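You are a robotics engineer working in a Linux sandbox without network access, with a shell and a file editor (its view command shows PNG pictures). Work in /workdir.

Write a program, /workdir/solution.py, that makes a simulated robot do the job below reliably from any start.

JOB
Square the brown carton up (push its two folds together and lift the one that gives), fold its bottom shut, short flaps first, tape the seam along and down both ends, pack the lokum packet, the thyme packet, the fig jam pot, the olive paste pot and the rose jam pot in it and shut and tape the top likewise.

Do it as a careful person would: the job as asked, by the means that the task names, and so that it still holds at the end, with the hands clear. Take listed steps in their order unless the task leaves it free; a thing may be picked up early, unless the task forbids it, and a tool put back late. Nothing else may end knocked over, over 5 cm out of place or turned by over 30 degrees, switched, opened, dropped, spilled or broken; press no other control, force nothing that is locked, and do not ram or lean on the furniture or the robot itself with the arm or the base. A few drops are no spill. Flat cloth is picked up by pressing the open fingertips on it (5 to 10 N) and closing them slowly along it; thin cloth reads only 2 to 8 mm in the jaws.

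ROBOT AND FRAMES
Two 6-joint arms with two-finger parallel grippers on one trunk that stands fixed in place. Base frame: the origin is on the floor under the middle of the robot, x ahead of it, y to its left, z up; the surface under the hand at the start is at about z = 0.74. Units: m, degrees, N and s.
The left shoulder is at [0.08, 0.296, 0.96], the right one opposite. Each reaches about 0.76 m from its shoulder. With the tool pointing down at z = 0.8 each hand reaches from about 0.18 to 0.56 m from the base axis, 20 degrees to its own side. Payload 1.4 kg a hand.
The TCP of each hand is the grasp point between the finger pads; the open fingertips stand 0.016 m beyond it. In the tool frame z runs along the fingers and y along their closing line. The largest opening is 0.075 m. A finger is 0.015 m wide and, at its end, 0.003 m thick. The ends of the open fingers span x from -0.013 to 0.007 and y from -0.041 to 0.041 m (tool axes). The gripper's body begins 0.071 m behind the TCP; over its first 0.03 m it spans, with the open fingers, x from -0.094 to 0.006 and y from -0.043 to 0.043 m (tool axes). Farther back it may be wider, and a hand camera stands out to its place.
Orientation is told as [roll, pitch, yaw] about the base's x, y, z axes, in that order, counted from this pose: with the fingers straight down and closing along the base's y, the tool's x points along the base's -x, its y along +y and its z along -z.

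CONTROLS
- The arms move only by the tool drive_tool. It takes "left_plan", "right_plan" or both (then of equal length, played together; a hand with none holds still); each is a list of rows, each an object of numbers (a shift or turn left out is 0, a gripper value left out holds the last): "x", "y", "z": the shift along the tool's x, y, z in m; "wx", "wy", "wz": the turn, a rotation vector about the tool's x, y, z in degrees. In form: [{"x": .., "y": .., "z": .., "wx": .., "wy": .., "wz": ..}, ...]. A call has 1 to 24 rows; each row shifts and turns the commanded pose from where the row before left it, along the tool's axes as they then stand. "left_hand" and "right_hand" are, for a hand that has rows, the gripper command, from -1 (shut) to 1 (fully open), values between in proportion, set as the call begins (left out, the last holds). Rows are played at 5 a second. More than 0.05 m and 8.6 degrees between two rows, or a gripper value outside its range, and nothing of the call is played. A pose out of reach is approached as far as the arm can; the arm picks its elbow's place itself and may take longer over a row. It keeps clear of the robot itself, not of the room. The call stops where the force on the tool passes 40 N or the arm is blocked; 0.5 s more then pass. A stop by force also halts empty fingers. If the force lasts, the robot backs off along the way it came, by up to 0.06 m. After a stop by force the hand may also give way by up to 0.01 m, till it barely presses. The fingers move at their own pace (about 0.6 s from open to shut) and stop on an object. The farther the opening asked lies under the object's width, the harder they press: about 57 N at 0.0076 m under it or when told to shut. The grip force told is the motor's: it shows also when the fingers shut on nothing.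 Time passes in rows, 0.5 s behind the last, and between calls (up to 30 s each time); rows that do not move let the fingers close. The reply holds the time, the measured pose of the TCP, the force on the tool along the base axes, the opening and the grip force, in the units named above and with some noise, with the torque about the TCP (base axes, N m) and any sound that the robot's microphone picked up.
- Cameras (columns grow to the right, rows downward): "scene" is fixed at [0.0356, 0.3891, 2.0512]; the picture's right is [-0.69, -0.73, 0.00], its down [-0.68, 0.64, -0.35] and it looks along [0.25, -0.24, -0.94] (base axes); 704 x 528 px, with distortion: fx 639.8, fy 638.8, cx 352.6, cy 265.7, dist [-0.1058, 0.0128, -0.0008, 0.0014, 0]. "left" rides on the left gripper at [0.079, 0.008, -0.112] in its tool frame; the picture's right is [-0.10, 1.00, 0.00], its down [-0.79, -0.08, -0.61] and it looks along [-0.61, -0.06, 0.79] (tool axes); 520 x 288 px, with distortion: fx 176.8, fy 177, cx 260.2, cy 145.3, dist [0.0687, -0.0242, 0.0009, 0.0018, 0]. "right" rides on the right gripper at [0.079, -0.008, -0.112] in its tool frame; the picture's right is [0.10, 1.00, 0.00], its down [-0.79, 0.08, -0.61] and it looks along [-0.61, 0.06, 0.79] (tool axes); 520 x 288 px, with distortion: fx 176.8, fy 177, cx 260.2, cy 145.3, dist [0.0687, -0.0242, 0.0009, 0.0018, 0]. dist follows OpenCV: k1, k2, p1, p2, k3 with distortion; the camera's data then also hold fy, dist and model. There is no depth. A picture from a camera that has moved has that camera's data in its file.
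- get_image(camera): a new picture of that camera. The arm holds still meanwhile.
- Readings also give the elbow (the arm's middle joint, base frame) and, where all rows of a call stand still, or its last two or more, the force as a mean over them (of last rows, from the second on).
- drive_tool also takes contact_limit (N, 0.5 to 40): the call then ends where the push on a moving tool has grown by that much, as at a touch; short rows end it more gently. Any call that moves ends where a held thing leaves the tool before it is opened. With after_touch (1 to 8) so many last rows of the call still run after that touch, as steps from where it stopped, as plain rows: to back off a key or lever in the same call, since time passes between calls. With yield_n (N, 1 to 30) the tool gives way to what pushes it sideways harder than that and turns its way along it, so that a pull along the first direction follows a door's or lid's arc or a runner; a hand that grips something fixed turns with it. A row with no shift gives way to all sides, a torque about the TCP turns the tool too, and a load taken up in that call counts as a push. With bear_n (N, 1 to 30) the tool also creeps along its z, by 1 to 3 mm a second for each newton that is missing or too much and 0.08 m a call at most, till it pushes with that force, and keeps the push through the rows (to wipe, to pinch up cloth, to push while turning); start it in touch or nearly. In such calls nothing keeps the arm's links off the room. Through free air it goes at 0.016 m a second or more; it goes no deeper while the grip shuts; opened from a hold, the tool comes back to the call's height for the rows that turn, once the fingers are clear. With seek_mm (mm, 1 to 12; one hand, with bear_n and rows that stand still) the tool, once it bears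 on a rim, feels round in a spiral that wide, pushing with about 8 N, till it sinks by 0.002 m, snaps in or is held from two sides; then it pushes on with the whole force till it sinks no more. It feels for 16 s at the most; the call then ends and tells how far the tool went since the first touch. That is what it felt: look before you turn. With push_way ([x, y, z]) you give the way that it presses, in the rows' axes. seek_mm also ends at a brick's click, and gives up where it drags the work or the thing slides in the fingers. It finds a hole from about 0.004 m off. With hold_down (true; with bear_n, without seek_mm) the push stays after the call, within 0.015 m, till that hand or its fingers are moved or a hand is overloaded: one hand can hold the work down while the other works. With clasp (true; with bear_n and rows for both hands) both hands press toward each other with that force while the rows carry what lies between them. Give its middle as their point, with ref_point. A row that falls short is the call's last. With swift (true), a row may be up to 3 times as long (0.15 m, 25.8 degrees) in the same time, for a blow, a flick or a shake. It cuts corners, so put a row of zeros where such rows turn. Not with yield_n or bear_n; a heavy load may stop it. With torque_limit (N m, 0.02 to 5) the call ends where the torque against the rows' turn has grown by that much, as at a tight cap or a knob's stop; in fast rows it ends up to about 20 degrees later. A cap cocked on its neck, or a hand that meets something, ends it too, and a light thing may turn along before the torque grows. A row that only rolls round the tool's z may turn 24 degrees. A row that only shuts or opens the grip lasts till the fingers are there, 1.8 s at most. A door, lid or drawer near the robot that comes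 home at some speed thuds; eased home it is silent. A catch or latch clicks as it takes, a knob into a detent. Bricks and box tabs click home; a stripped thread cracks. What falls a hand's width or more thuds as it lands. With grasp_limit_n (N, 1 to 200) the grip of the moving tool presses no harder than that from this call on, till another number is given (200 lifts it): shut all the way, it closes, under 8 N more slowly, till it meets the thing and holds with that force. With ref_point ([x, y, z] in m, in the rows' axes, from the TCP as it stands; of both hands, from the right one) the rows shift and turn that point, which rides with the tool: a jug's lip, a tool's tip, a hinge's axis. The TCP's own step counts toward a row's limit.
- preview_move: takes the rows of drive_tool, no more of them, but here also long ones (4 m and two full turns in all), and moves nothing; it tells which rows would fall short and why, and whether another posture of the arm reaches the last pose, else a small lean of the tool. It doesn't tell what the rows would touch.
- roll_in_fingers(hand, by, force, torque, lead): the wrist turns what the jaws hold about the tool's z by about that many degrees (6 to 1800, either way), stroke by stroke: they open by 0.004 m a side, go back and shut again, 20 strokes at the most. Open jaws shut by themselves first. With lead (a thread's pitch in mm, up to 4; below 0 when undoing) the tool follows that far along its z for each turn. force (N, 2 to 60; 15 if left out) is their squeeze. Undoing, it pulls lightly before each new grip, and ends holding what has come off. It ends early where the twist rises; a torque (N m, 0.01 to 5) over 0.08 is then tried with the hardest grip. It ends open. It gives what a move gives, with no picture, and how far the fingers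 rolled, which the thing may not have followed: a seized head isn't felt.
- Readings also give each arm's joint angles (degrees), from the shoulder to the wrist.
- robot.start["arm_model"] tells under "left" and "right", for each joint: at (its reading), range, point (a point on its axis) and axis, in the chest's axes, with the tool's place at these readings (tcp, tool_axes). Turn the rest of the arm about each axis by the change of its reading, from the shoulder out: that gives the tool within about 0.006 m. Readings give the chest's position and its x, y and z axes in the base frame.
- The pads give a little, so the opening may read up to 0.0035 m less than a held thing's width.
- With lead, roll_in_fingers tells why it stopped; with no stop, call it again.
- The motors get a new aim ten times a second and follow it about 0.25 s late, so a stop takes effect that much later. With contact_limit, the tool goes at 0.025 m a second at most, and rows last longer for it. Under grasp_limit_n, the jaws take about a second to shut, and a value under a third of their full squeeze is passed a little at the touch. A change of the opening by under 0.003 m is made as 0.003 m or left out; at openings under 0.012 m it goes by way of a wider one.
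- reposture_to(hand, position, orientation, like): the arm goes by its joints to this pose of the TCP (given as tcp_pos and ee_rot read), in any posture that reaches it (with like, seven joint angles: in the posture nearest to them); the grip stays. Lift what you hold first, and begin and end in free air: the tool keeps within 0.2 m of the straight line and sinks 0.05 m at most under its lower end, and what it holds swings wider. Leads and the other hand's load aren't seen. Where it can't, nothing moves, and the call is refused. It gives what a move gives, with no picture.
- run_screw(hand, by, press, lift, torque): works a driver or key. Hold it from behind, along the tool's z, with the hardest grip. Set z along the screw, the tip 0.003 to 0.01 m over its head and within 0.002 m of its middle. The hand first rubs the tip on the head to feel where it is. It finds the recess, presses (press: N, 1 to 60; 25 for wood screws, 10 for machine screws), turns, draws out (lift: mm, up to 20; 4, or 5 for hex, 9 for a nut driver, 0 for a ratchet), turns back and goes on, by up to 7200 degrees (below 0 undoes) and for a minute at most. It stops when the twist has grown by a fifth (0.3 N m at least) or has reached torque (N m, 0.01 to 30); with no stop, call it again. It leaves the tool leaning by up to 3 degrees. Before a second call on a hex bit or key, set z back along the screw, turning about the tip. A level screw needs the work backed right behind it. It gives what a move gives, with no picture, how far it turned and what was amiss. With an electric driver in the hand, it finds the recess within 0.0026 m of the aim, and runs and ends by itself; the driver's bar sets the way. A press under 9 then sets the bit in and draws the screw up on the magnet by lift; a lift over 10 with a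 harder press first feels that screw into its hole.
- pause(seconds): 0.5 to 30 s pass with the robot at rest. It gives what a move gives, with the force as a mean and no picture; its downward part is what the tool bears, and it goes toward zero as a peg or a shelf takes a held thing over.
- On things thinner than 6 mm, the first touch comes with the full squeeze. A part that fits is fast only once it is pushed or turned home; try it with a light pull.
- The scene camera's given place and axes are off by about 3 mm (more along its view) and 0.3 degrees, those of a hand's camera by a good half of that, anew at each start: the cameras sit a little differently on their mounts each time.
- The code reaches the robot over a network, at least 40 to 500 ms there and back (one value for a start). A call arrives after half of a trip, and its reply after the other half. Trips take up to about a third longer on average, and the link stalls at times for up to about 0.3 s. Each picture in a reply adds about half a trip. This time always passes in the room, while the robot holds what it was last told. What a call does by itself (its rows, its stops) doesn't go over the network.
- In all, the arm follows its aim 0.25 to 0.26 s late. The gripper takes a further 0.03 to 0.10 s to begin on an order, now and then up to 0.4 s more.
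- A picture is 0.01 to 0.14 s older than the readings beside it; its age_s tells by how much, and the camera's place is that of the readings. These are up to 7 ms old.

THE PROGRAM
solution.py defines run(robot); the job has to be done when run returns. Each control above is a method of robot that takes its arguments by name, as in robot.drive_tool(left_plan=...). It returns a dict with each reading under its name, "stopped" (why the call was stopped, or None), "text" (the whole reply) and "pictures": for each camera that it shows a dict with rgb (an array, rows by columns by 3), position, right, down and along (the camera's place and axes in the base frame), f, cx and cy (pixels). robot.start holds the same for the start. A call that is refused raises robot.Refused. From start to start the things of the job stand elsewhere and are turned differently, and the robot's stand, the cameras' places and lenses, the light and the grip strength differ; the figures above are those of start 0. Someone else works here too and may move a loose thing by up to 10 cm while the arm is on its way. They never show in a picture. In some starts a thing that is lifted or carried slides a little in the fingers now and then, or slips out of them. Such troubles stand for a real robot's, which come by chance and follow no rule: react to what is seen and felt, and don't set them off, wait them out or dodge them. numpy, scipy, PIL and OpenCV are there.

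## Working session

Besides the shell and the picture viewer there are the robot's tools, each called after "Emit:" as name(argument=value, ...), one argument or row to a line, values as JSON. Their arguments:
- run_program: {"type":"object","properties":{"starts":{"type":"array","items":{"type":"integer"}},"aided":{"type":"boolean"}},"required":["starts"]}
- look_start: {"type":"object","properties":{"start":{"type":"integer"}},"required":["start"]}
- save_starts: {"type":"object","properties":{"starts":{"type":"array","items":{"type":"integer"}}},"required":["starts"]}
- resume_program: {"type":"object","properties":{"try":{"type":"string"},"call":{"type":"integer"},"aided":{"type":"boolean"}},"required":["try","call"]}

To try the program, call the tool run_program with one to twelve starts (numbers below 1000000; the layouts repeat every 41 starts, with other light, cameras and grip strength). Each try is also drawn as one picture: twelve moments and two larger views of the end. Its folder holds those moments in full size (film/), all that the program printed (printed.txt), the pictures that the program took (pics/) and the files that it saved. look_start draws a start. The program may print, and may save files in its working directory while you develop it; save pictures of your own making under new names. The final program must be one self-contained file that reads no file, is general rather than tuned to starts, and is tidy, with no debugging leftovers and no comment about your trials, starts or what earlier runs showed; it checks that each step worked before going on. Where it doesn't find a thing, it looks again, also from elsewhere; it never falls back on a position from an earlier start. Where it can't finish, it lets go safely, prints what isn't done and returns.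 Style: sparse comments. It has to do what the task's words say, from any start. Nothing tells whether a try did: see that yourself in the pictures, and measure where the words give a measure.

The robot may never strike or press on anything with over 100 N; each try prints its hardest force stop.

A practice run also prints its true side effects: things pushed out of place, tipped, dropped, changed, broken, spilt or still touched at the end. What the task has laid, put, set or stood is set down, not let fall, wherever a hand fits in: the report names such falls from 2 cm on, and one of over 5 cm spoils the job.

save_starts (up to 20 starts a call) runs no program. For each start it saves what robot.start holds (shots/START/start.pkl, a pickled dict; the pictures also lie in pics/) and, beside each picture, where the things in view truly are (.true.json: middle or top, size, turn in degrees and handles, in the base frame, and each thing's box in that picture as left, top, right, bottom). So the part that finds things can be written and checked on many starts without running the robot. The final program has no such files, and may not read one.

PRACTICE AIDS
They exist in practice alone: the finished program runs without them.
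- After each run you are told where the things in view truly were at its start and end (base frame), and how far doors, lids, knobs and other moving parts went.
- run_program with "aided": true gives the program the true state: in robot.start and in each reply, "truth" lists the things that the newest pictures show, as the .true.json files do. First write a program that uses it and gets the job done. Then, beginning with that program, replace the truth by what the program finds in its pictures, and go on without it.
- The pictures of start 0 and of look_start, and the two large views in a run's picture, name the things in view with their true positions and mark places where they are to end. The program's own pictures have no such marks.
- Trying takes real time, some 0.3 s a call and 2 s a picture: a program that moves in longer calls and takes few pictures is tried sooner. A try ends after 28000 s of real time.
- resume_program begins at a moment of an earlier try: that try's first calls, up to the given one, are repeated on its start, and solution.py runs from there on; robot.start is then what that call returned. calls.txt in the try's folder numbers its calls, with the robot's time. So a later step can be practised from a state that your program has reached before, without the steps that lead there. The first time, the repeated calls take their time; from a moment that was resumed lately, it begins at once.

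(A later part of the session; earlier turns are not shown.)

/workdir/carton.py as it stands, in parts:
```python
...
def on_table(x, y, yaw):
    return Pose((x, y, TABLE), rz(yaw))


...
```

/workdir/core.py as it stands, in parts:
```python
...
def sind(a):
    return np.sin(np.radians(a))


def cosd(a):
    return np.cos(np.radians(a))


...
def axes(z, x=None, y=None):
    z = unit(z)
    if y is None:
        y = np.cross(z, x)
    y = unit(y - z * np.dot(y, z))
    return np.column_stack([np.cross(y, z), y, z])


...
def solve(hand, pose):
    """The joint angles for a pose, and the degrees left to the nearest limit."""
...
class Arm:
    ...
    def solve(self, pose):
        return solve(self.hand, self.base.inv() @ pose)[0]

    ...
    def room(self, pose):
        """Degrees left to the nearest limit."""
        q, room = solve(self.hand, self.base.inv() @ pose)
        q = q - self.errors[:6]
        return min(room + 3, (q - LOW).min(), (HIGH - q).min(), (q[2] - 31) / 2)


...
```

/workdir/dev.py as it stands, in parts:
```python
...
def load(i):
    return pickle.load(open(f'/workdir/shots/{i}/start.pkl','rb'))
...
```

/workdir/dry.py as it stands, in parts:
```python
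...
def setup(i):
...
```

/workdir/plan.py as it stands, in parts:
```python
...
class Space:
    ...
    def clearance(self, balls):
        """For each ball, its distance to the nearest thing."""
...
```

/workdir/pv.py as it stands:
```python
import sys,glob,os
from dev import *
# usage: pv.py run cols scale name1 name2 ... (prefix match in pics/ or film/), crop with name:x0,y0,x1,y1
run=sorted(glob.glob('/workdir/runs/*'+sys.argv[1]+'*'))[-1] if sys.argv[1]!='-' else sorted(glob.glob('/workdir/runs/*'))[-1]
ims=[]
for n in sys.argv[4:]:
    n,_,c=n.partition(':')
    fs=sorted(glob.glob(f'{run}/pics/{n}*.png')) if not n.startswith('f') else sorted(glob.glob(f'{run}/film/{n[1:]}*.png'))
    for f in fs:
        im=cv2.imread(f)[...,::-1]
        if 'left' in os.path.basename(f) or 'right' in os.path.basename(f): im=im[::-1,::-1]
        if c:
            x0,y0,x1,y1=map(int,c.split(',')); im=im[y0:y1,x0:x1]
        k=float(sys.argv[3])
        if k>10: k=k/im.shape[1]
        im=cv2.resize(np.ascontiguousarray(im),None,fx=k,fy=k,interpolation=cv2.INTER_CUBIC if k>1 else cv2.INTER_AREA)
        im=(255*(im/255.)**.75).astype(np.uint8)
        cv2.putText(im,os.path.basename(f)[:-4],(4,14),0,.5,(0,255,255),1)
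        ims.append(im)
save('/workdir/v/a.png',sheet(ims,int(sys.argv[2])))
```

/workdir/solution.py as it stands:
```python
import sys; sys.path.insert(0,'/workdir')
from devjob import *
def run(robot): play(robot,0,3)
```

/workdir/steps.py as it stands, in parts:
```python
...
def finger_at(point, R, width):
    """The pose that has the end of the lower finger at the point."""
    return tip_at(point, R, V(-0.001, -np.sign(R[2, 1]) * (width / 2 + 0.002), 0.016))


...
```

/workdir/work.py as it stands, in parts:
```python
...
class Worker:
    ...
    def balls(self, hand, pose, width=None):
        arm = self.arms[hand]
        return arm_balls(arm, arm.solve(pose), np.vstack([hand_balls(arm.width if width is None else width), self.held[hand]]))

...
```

Emit:
run_program(
  starts=[34,13,10],
  aided=true,
)

```text
start 34: the program ran to its end; ended at 182 s after 135 calls; force stops 0; side effects: none; picture: runs/057_start34/film.png
truly, at the start (base frame, m): brown carton middle [0.444, -0.048, 0.742], turned -100.0 degrees; lokum packet middle [0.545, 0.395, 0.759], turned -77.0 degrees; brown carton inside top [0.4, -0.04, 0.813], turned -100.0 degrees; thyme packet middle [0.571, 0.278, 0.761], turned -77.0 degrees; fig jam pot middle [0.614, 0.441, 0.765], turned -77.0 degrees; olive paste pot middle [0.632, 0.363, 0.765], turned -77.0 degrees; rose jam pot middle [0.649, 0.285, 0.765], turned -77.0 degrees; brown carton left bottom flap middle [0.368, -0.004, 0.748], turned to 0.0 degrees (shut 90.0, open 0.0); brown carton front bottom flap middle [0.359, -0.033, 0.742], turned to 0.0 degrees (shut 90.0, open 0.0); brown carton back bottom flap middle [0.334, -0.171, 0.751], turned to 0.0 degrees (shut 90.0, open 0.0); brown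 carton left wall middle [0.449, -0.019, 0.748], turned to 2.0 degrees (shut 90.0, open 0.0); brown carton back wall middle [0.419, -0.186, 0.751], turned to 178.0 degrees (shut 90.0, open 0.0); brown carton left top flap middle [0.53, -0.033, 0.748], turned to 0.0 degrees (shut 90.0, open 0.0); brown carton front top flap middle [0.529, -0.063, 0.742], turned to 0.0 degrees (shut 90.0, open 0.0); brown carton back top flap middle [0.504, -0.201, 0.751], turned to 0.0 degrees (shut 90.0, open 0.0)
truly, at the end (base frame, m): brown carton middle [0.451, -0.028, 0.742], turned -101.0 degrees; lokum packet middle [0.545, 0.395, 0.759], turned -77.0 degrees; brown carton inside top [0.408, -0.019, 0.813], turned -101.0 degrees; thyme packet middle [0.571, 0.278, 0.761], turned -77.0 degrees; fig jam pot middle [0.614, 0.441, 0.765], turned -77.0 degrees; olive paste pot middle [0.632, 0.363, 0.765], turned -77.0 degrees; rose jam pot middle [0.649, 0.285, 0.765], turned -77.0 degrees; brown carton back wall middle [0.424, -0.165, 0.751], turned to 178.0 degrees (shut 90.0, open 0.0); brown carton left wall middle [0.457, 0.002, 0.748], turned to 2.0 degrees (shut 90.0, open 0.0); brown carton back top flap middle [0.509, -0.182, 0.751], turned to 0.0 degrees (shut 90.0, open 0.0); brown carton back bottom flap middle [0.339, -0.148, 0.751], turned to 0.0 degrees (shut 90.0, open 0.0); brown carton front top flap middle [0.536, -0.045, 0.742], turned to 0.0 degrees (shut 90.0, open 0.0); brown carton front bottom flap middle [0.367, -0.011, 0.742], turned to 0.0 degrees (shut 90.0, open 0.0); brown carton left top flap middle [0.538, -0.014, 0.748], turned to 0.0 degrees (shut 90.0, open 0.0); brown carton left bottom flap middle [0.376, 0.018, 0.748], turned to 0.0 degrees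 (shut 90.0, open 0.0); carton leaflet middle [0.714, -0.11, 0.873], turned -104.0 degrees
truly, parts that move: brown carton left bottom flap turns from 90 (shut) to 0 (open) degrees: 0 at the start, 0 to 0 on the way, 0 at the end; brown carton front bottom flap turns from 90 (shut) to 0 (open) degrees: 0 at the start, 0 to 0 on the way, 0 at the end; brown carton back bottom flap turns from 90 (shut) to 0 (open) degrees: 0 at the start, 0 to 0 on the way, 0 at the end; brown carton left wall turns from 90 (shut) to 0 (open) degrees: 2 at the start, 2 to 2 on the way, 2 at the end; brown carton back wall turns from 90 (shut) to 0 (open) degrees: 178 at the start, 178 to 178 on the way, 178 at the end; brown carton left top flap turns from 90 (shut) to 0 (open) degrees: 0 at the start, 0 to 0 on the way, 0 at the end; brown carton front top flap turns from 90 (shut) to 0 (open) degrees: 0 at the start, 0 to 0 on the way, 0 at the end; brown carton back top flap turns from 90 (shut) to 0 (open) degrees: 0 at the start, 0 to 0 on the way, 0 at the end
EXC Trouble('the carton does not get to its place')

start 13: the program ran to its end; ended at 234 s after 158 calls; force stops 0; side effects: w gifts was pushed out of place; picture: runs/057_start13/film.png
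truly, at the start (base frame, m): brown carton middle [0.45, -0.255, 0.742], turned -116.0 degrees; lokum packet middle [0.43, 0.178, 0.759], turned -75.0 degrees; brown carton inside top [0.41, -0.235, 0.813], turned -116.0 degrees; thyme packet middle [0.462, 0.062, 0.761], turned -75.0 degrees; fig jam pot middle [0.498, 0.227, 0.765], turned -75.0 degrees; olive paste pot middle [0.519, 0.15, 0.765], turned -75.0 degrees; rose jam pot middle [0.54, 0.073, 0.765], turned -75.0 degrees; brown carton left bottom flap middle [0.39, -0.191, 0.748], turned to 0.0 degrees (shut 90.0, open 0.0); brown carton front bottom flap middle [0.373, -0.217, 0.742], turned to 0.0 degrees (shut 90.0, open 0.0); brown carton back bottom flap middle [0.311, -0.342, 0.751], turned to 0.0 degrees (shut 90.0, open 0.0); brown carton left wall middle [0.464, -0.228, 0.748], turned to 2.0 degrees (shut 90.0, open 0.0); brown carton back wall middle [0.389, -0.38, 0.751], turned to 178.0 degrees (shut 90.0, open 0.0); brown carton left top flap middle [0.538, -0.264, 0.748], turned to 0.0 degrees (shut 90.0, open 0.0); brown carton front top flap middle [0.528, -0.293, 0.742], turned to 0.0 degrees (shut 90.0, open 0.0); brown carton back top flap middle [0.467, -0.418, 0.751], turned to 0.0 degrees (shut 90.0, open 0.0); carton leaflet middle [0.714, -0.3, 0.873], turned -85.0 degrees
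truly, at the end (base frame, m): brown carton middle [0.444, -0.023, 0.742], turned -109.0 degrees; lokum packet middle [0.415, 0.151, 0.759], turned -3.0 degrees; brown carton inside top [0.402, -0.008, 0.813], turned -109.0 degrees; thyme packet middle [0.538, 0.145, 0.761], turned -3.0 degrees; fig jam pot middle [0.392, 0.233, 0.765], turned -5.0 degrees; olive paste pot middle [0.471, 0.226, 0.765], turned -4.0 degrees; rose jam pot middle [0.551, 0.22, 0.765], turned -5.0 degrees; cream gift tray middle [0.483, 0.187, 0.746], turned -4.0 degrees; brown carton back wall middle [0.398, -0.155, 0.751], turned to 178.0 degrees (shut 90.0, open 0.0); brown carton left wall middle [0.454, 0.006, 0.748], turned to 2.0 degrees (shut 90.0, open 0.0); brown carton back top flap middle [0.48, -0.183, 0.751], turned to 0.0 degrees (shut 90.0, open 0.0); brown carton front top flap middle [0.526, -0.051, 0.742], turned to 0.0 degrees (shut 90.0, open 0.0); brown carton back bottom flap middle [0.317, -0.127, 0.751], turned to 0.0 degrees (shut 90.0, open 0.0); brown carton front bottom flap middle [0.362, 0.005, 0.742], turned to 0.0 degrees (shut 90.0, open 0.0); brown carton left bottom flap middle [0.376, 0.032, 0.748], turned to 0.0 degrees (shut 90.0, open 0.0); brown carton left top flap middle [0.532, -0.021, 0.748], turned to 0.0 degrees (shut 90.0, open 0.0)
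truly, parts that move: brown carton left bottom flap turns from 90 (shut) to 0 (open) degrees: 0 at the start, 0 to 0 on the way, 0 at the end; brown carton front bottom flap turns from 90 (shut) to 0 (open) degrees: 0 at the start, 0 to 0 on the way, 0 at the end; brown carton back bottom flap turns from 90 (shut) to 0 (open) degrees: 0 at the start, 0 to 0 on the way, 0 at the end; brown carton left wall turns from 90 (shut) to 0 (open) degrees: 2 at the start, 2 to 2 on the way, 2 at the end; brown carton back wall turns from 90 (shut) to 0 (open) degrees: 178 at the start, 178 to 178 on the way, 178 at the end; brown carton left top flap turns from 90 (shut) to 0 (open) degrees: 0 at the start, 0 to 0 on the way, 0 at the end; brown carton front top flap turns from 90 (shut) to 0 (open) degrees: 0 at the start, 0 to 0 on the way, 0 at the end; brown carton back top flap turns from 90 (shut) to 0 (open) degrees: 0 at the start, 0 to 0 on the way, 0 at the end
EXC Trouble('the carton does not get to its place')

start 10: the program ran to its end; ended at 410 s after 267 calls; force stops 0; side effects: w gifts was pushed out of place; picture: runs/057_start10/film.png
truly, at the start (base frame, m): brown carton middle [0.477, -0.149, 0.742], turned -90.0 degrees; lokum packet middle [0.589, 0.116, 0.759], turned 38.0 degrees; brown carton inside top [0.433, -0.149, 0.813], turned -90.0 degrees; thyme packet middle [0.683, 0.19, 0.761], turned 38.0 degrees; fig jam pot middle [0.517, 0.159, 0.765], turned 38.0 degrees; olive paste pot middle [0.58, 0.208, 0.765], turned 38.0 degrees; rose jam pot middle [0.643, 0.258, 0.765], turned 38.0 degrees; brown carton left bottom flap middle [0.395, -0.119, 0.748], turned to 0.0 degrees (shut 90.0, open 0.0); brown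 carton front bottom flap middle [0.391, -0.149, 0.742], turned to 0.0 degrees (shut 90.0, open 0.0); brown carton left wall middle [0.477, -0.119, 0.748], turned to 2.0 degrees (shut 90.0, open 0.0); brown carton back bottom flap middle [0.391, -0.289, 0.751], turned to 0.0 degrees (shut 90.0, open 0.0); brown carton back wall middle [0.477, -0.289, 0.751], turned to 178.0 degrees (shut 90.0, open 0.0); brown carton left top flap middle [0.56, -0.119, 0.748], turned to 0.0 degrees (shut 90.0, open 0.0); brown carton front top flap middle [0.564, -0.149, 0.742], turned to 0.0 degrees (shut 90.0, open 0.0); brown carton back top flap middle [0.564, -0.289, 0.751], turned to 0.0 degrees (shut 90.0, open 0.0)
truly, at the end (base frame, m): brown carton middle [0.375, -0.161, 0.861], turned -30.0 degrees; brown carton inside top [0.411, -0.099, 0.906], turned -30.0 degrees; thyme packet middle [0.576, 0.169, 0.761], turned -21.0 degrees; olive paste pot middle [0.539, 0.267, 0.765], turned -21.0 degrees; rose jam pot middle [0.613, 0.238, 0.765], turned -21.0 degrees; brown carton front bottom flap middle [0.389, -0.136, 0.934], turned to 52.8 degrees (shut 90.0, open 0.0); brown carton back bottom flap middle [0.442, -0.06, 0.94], turned to 39.8 degrees (shut 90.0, open 0.0); brown carton left bottom flap middle [0.356, -0.068, 0.906], turned to 93.2 degrees (shut 90.0, open 0.0); brown carton back wall middle [0.453, -0.04, 0.861], turned to 92.8 degrees (shut 90.0, open 0.0); brown carton right bottom flap middle [0.472, -0.132, 0.909], turned to 88.4 degrees (shut 90.0, open 0.0); brown carton left wall middle [0.326, -0.049, 0.861], turned to 87.2 degrees (shut 90.0, open 0.0); brown carton back top flap middle [0.453, -0.04, 0.775], turned to 0.6 degrees (shut 90.0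, open 0.0); brown carton front top flap middle [0.375, -0.16, 0.775], turned to 1.1 degrees (shut 90.0, open 0.0); brown carton left top flap middle [0.326, -0.049, 0.779], turned to -0.2 degrees (shut 90.0, open 0.0); cream gift tray middle [0.539, 0.225, 0.746], turned -21.0 degrees; carton leaflet middle [0.793, -0.229, 0.873], turned -86.0 degrees
truly, parts that move: brown carton left bottom flap turns from 90 (shut) to 0 (open) degrees: 0 at the start, 0 to 153.7 on the way, 93.2 at the end; brown carton front bottom flap turns from 90 (shut) to 0 (open) degrees: 0 at the start, -19 to 90.5 on the way, 52.8 at the end; brown carton left wall turns from 90 (shut) to 0 (open) degrees: 2 at the start, 2 to 110.8 on the way, 87.2 at the end; brown carton back bottom flap turns from 90 (shut) to 0 (open) degrees: 0 at the start, -3 to 70.6 on the way, 39.8 at the end; brown carton back wall turns from 90 (shut) to 0 (open) degrees: 178 at the start, 69.2 to 178 on the way, 92.8 at the end; brown carton left top flap turns from 90 (shut) to 0 (open) degrees: 0 at the start, -0.2 to 0 on the way, -0.2 at the end; brown carton front top flap turns from 90 (shut) to 0 (open) degrees: 0 at the start, 0 to 14.6 on the way, 1.1 at the end; brown carton back top flap turns from 90 (shut) to 0 (open) degrees: 0 at the start, -2.7 to 1 on the way, 0.6 at the end
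```

```bash
cd /workdir; for s in 34 13 10; do echo "--- $s"; grep -v -e '^  File' -e '^    ' runs/057_start$s/log.txt | cut -c1-150; done
```

```text
--- 34
#57 loc tape  (514 -446 7.0) err (-6 11 0.0)  
#57 loc lokum (545 395 -77.0) err (-2 4 0.5)  
#60 loc tray (598 340 -77.0) err (-4 2 1.0)  
#60 loc lokum (545 395 -77.0) err (-2 2 2.0)  
#60 loc thyme (571 278 -77.0) err (-4 4 1.0)  
#60 loc fig j (614 441 -77.0) err (-2 5 0.0)  
#60 loc olive (632 363 -77.0) err (-3 3 0.0)  
#60 loc rose  (649 285 -77.0) err (0 1 0.0)  
#60 front 214 rear 620 flat (429 -115 -10.2) l(432 -117 -10.1) 2
#60 == 0 t=116 cpu=19 real=140
#60 == 1 t=116 cpu=19 real=140
#63 see drag l(431 -117 -10.1) 2 err [-3, 2] [-0.  0.]  
#75 see drag l(438 -97 -11.6) 2 err [-2, 3] [1. 1.]  
#78 see drag l(438 -97 -11.6) 2 err [-3, 4] [-0.  0.]  
#90 see drag l(438 -97 -11.6) 2 err [-2, 2] [-0. -0.]  
#93 see drag l(438 -97 -11.6) 2 err [-3, 3] [-0. -0.]  
#105 see drag l(438 -97 -11.5) 2 err [-2, 3] [0. 0.]  
#108 see drag l(438 -97 -11.5) 2 err [-3, 3] [-0.  0.] BAD l(435 -94 -11.6) 2 
#120 see drag l(438 -97 -11.3) 2 err [-2, 2] [-0.  0.]  
#123 see drag l(438 -97 -11.3) 2 err [-3, 3] [-0.  0.] BAD l(435 -94 -11.5) 2 
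#135 see drag l(438 -96 -11.2) 2 err [-2, 3] [0. 0.]  
#135 EXC Traceback (most recent call last):
core.Trouble: the carton does not get to its place

--- 13
#58 loc tape  (508 -664 17.0) err (1 1 0.2)  
#58 loc lokum (430 178 -75.0) err (7 -4 -2.5)  
#61 loc tray (486 126 -75.0) err (4 -4 -1.0)  
#61 loc lokum (430 178 -75.0) err (5 -4 1.0)  
#61 loc thyme (462 62 -75.0) err (4 -1 5.0)  
#61 loc fig j (498 227 -75.0) err (6 -3 0.0)  
#61 loc olive (519 150 -75.0) err (2 -3 0.0)  
#61 loc rose  (540 73 -75.0) err (7 -5 0.0)  
#61 front 222 rear 604 flat (426 -323 -26.3) l(420 -318 -26.1) 2
#61 == 0 t=121 cpu=19 real=145
#64 loc tray (486 126 -75.0) err (12 -8 3.0)  
#83 loc tray (483 187 -4.0) err (15 -5 4.0) BAD 
#83 == 1 t=152 cpu=20 real=187
#86 see drag l(420 -317 -26.2) 2 err [6, -6] [-0. -0.]  
#98 see drag l(420 -93 -19.7) 2 err [18, 0] [18.  3.] BAD l(438 -92 -2.1) 5 
#101 see drag l(420 -93 -19.7) 2 err [8, -5] [ 0. -0.]  
#113 see drag l(421 -89 -19.5) 2 err [16, -2] [17.  0.] BAD l(437 -91 -2.6) 2 
#116 see drag l(421 -89 -19.5) 2 err [8, -5] [ 0. -1.]  
#128 see drag l(421 -89 -19.3) 2 err [13, -2] [16.  0.] BAD l(434 -91 -3.3) 2 
#131 see drag l(421 -89 -19.3) 2 err [8, -5] [ 0. -1.]  
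#143 see drag l(421 -89 -19.1) 2 err [15, -2] [17.  0.] BAD l(436 -91 -2.2) 2 
#146 see drag l(421 -89 -19.1) 2 err [8, -5] [ 0. -1.]  
#158 see drag l(421 -89 -19.0) 2 err [16, -2] [17. -1.] BAD l(437 -91 -2.1) 1 
#158 EXC Traceback (most recent call last):
core.Trouble: the carton does not get to its place

--- 10
#57 loc tape  (564 -542 -7.0) err (-1 10 0.6)  
#57 loc lokum (589 116 38.0) err (-1 1 0.0)  
#60 loc tray (615 188 38.0) err (-1 -2 -2.0)  
#60 loc lokum (589 116 38.0) err (1 1 0.0)  
#60 loc thyme (683 190 38.0) err (1 -1 1.5)  
#60 loc fig j (517 159 38.0) err (0 1 0.0)  
#60 loc olive (580 208 38.0) err (2 2 0.0)  
#60 loc rose  (643 258 38.0) err (5 1 0.0)  
#60 front 266 rear 688 flat (478 -217 -0.2) l(477 -219 -0.0) 2
#60 == 0 t=111 cpu=19 real=138
#63 loc tray (615 188 38.0) err (-1 -6 -2.0)  
#79 loc tray (539 225 -21.0) err (-1 -3 1.0)  
#79 == 1 t=136 cpu=21 real=175
#82 see drag l(477 -219 -0.0) 2 err [1, 1] [-0.  0.]  
#94 see drag l(440 -99 -1.7) 2 err [1, 2] [-0. -0.] BAD l(440 -97 -1.8) 2 
#99 see pin l(440 -99 -1.8) 2 err [1, 1] [-0.  0.]  
#108 note pin -0.9 -1.4 9.8
#112 see open_flat l(442 -99 -2.7) 2 err [1, 1] [-0.  0.]  
#117 see pin l(442 -99 -2.7) 2 err [1, 1] [-0.  0.]  
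#128 note pin -1.5 -1.4 10.5
#132 see open_flat l(443 -99 -2.8) 2 err [1, 1] [-0.  0.]  
#137 see pin l(443 -99 -2.8) 2 err [1, 1] [-0.  0.]  
#147 note pin -1.4 -2.3 3.3
#152   TXT the left forearm leant on something, up to 5 N
#157 see open_flat l(453 -67 -5.1) 56 err [0, 1] [-0.  0.]  
#163 see stand_up l(453 -67 -5.1) 56 err [1, 2] [-0.  0.]  
#173 see stand_up o(396 -78 -0.1) 53 -0,-0,4,0 err [-9, -3] [-0.  6.]  
#173 == 2 t=258 cpu=25 real=336
#178 see take_flap o(396 -77 -0.2) 53 -0,-0,4,0 err [-5, -3] [0. 6.]  
#190 see fold_bottom o(393 -78 0.2) 52 -6,-0,1,0 err [-2, 0] [-0.  1.]  
#197 see fold_bottom o(398 -152 0.7) 52 -6,-0,1,0 err [-1, 2] [ 0. -0.]  
#202 note crease far o(412 -120 0.1) 86 -8,131,1,0 0
#207 see fold_short o(411 -120 0.3) 87 -8,98,1,0 err [1, 7] [-0.  7.] BAD o(412 -113 0.2) 94 -8,88,5,8 
#211 see take_flap o(411 -120 0.3) 87 -8,98,1,0 err [1, 2] [-0.  0.]  
#221 note crease near o(415 -116 0.3) 90 -8,80,1,154 0
#226 see fold_short o(415 -119 0.3) 87 -8,80,1,93 err [0, 3] [-0. -0.] BAD o(415 -116 -0.2) 87 -8,101,4,95 
#235 see take_flap o(414 -119 0.2) 87 -6,80,1,93 err [0, 0] [-0.  1.]  
#248 see fold_longs o(424 -85 55.1) 87 -4,80,1,93 err [-1, 2] [ 0. -0.]  
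#251 see fold_longs o(424 -85 55.1) 87 -4,80,1,93 err [0, 2] [-0.  0.]  
#267 see fold_longs o(414 -100 59.7) 87 53,88,40,93 err [3, 9] [-2.  1.]  
#267 == 3 t=409 cpu=28 real=608
```

```bash
cd /workdir; ls runs/057_start10 runs/057_start10/film; sed -n '100,156p' runs/057_start10/calls.txt | cut -c1-110 | awk 'NR%6==1'
```

```text
runs/057_start10:
calls.txt
film
film.png
log.txt
pics
printed.txt
sees.pkl
shots.pkl
solution.py
state_0.pkl
state_1.pkl
state_2.pkl
state_3.pkl

runs/057_start10/film:
00_0s.png
01_32s.png
02_72s.png
03_118s.png
04_148s.png
05_187s.png
06_247s.png
07_284s.png
08_334s.png
09_365s.png
10_389s.png
11_410s.png
100 160.7 s drive_tool
106 168.3 s drive_tool
112 174.7 s get_image
118 179.0 s drive_tool
124 186.6 s drive_tool
130 194.7 s get_image
136 197.3 s get_image
142 204.3 s drive_tool
148 212.3 s drive_tool
154 232.1 s drive_tool
```

View /workdir/runs/057_start10/film.png

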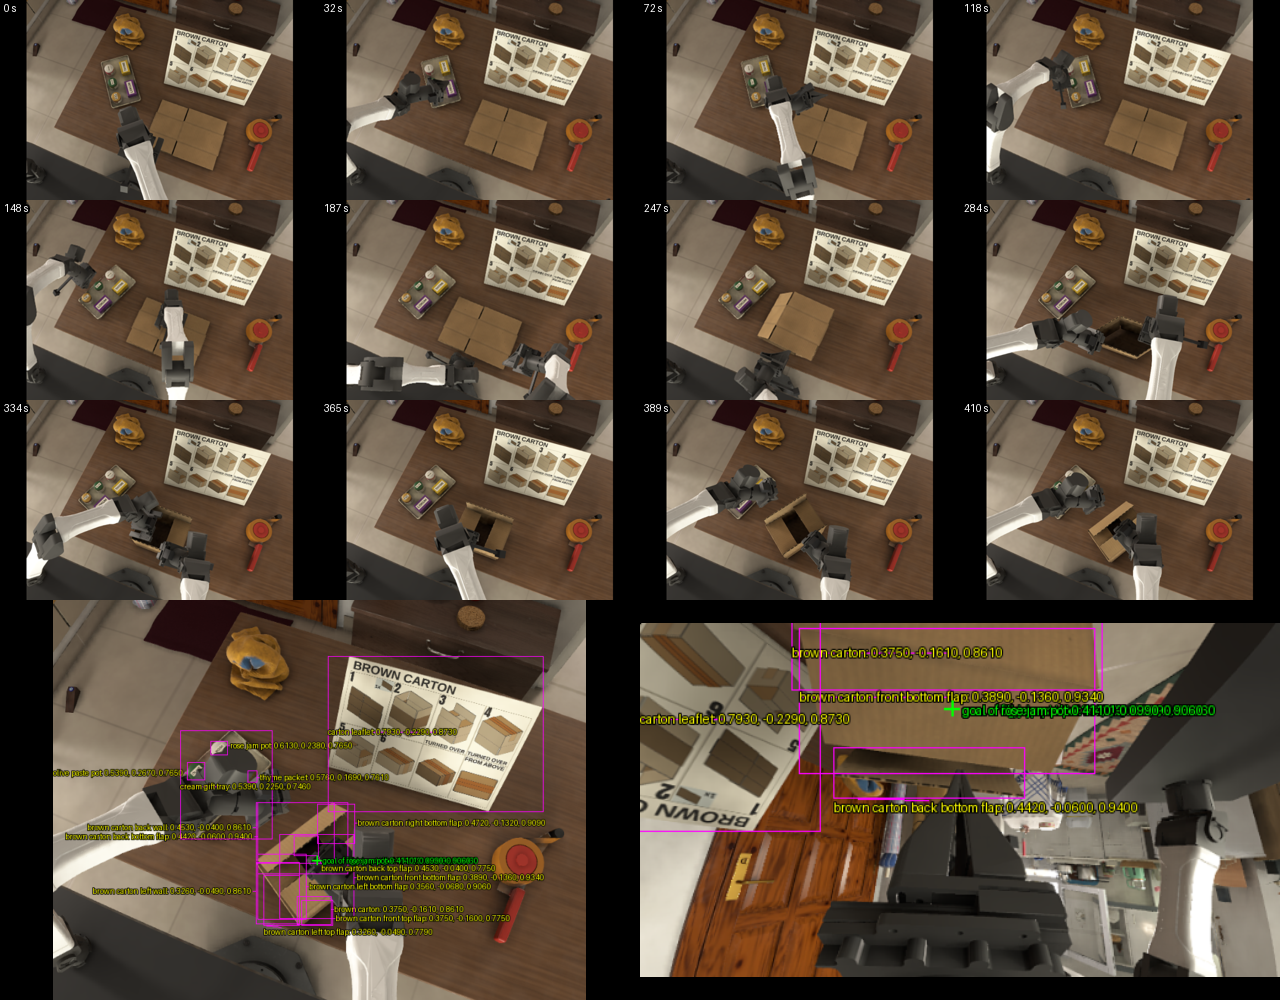

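```bash
cd /workdir; cat > t/b.py <<'E'
import sys; sys.path.insert(0,'/workdir')
from dry import *
os.chdir('/tmp/dry')
job=setup(10)
for place in ((.443,-.099,-2.8),(.412,-.09,0)):
  frame=on_table(*place)
  for lean,py,az in ((32,.055,0),(32,.075,0),(28,.075,0),(32,.055,-12)):
    L=finger_at(frame@V(-.115,py,.003),frame.R@rz(az)@axes(V(sind(lean),0,-cosd(lean)),x=Y),.002); BL=job.balls('left',L,0)
    out=[]
    for angle in (60,90,105,120):
        n=V(0,sind(angle),cosd(angle)); y,z=(V(0,-0.03,0.0035)+0.123*V(0,-cosd(angle),sind(angle))-0.005*n)[1:]
        BR=job.balls('right',finger_at(frame@V(-.105,y,z),frame.R@axes(Y-Z,x=-X),.075),.075)
        D=np.linalg.norm(BL[:,None,:3]-BR[:,:3],axis=2)-BL[:,3:]-BR[:,3]; i,j=np.unravel_index(D.argmin(),D.shape); out.append((mm(D.min()),int(i),int(j)))
    c=Space(TRUNK).clearance(BL); print(place,lean,py,az,out,'trunk',mm(c.min()),c.argmin(),round(job.left.room(L)),job.left.solve(L).round())
E
python t/b.py; python pv.py 057_start10 3 420 113_ 114_ 115_ 116_ 117_ 155_ 156_ 157_
```

```text
(0.443, -0.099, -2.8) 32 0.055 0 [(39, 29, 0), (26, 14, 6), (19, 14, 6), (3, 29, 18)] trunk 44 17 35 [ 66.  46. 102.  17. 118. -31.]
(0.443, -0.099, -2.8) 32 0.075 0 [(43, 29, 0), (37, 14, 6), (20, 14, 6), (8, 29, 18)] trunk 45 17 38 [ 65.  43. 107.  13. 118. -32.]
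(0.443, -0.099, -2.8) 28 0.075 0 [(32, 29, 0), (29, 29, 1), (13, 14, 6), (6, 29, 18)] trunk 57 17 37 [ 63.  43. 105.  17. 114. -33.]
(0.443, -0.099, -2.8) 32 0.055 -12 [(52, 29, 0), (40, 14, 6), (30, 29, 18), (4, 29, 18)] trunk 38 17 40 [ 66.  42. 110.   6. 114. -44.]
(0.412, -0.09, 0) 32 0.055 0 [(44, 29, 0), (26, 14, 6), (19, 14, 6), (5, 27, 18)] trunk 13 17 36 [ 70.  45. 103.  20. 120. -23.]
(0.412, -0.09, 0) 32 0.075 0 [(47, 29, 0), (37, 14, 6), (20, 14, 6), (10, 29, 18)] trunk 13 17 39 [ 69.  42. 109.  16. 120. -24.]
(0.412, -0.09, 0) 28 0.075 0 [(36, 29, 0), (32, 14, 6), (13, 14, 6), (6, 29, 18)] trunk 25 17 38 [ 68.  42. 108.  19. 116. -25.]
(0.412, -0.09, 0) 32 0.055 -12 [(56, 29, 0), (40, 14, 6), (30, 29, 18), (6, 29, 18)] trunk 6 17 41 [ 70.  41. 112.   9. 117. -36.]
```

View /workdir/v/a.png

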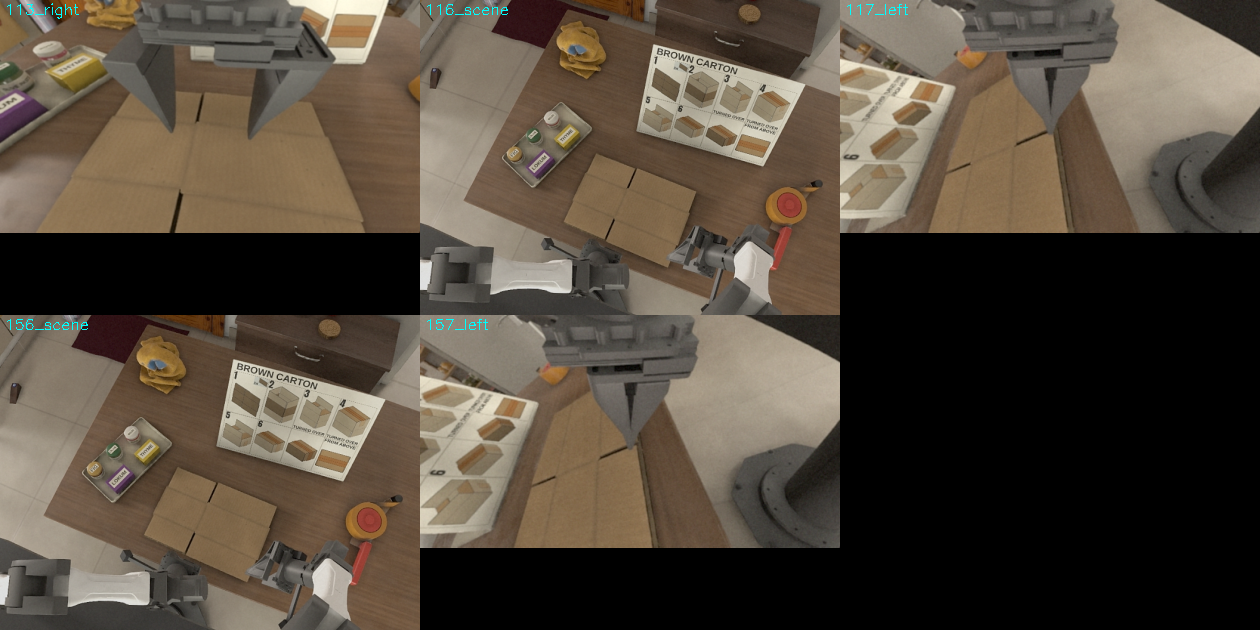

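```bash
cd /workdir; ls runs/057_start10/pics | sed -n '40,52p' | tr '\n' ' '; python - <<'E'
import pickle
from harness import *
S=pickle.load(open('runs/057_start10/shots.pkl','rb')); print([(s['n'],s['camera'][0]) for s in S][:5],[(s['n'],s['camera'][0]) for s in S][28:48])
E
ls runs/057_start10/pics | grep png | head -8 | tr '\n' ' '; head -12 runs/057_start10/calls.txt | tr '\n' ';'; tail -2 runs/057_start10/calls.txt
```

```text
044_right.png 046_right.json 046_right.png 048_right.json 048_right.png 051_right.json 051_right.png 053_right.json 053_right.png 056_right.json 056_right.png 058_right.json 058_right.png [(3, 's'), (4, 'l'), (5, 'r'), (7, 'l'), (9, 'l')] [(60, 'l'), (62, 's'), (63, 'l'), (78, 's'), (79, 'l'), (81, 's'), (82, 'r'), (93, 's'), (94, 'r'), (97, 's'), (98, 'l'), (99, 'r'), (110, 's'), (111, 'l'), (112, 'r'), (115, 's'), (116, 'l'), (117, 'r'), (130, 's'), (131, 'l')]
000_left.png 000_right.png 000_scene.png 004_scene.png 005_left.png 006_right.png 008_left.png 011_left.png 1 4.4 s drive_tool;2 8.0 s drive_tool;3 8.1 s get_image;4 8.3 s get_image;5 8.4 s get_image;6 12.4 s drive_tool;7 12.5 s get_image;8 14.7 s drive_tool;9 14.8 s get_image;10 17.7 s drive_tool;11 17.8 s get_image;12 20.7 s drive_tool;266 409.4 s get_image
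267 409.6 s get_image
```

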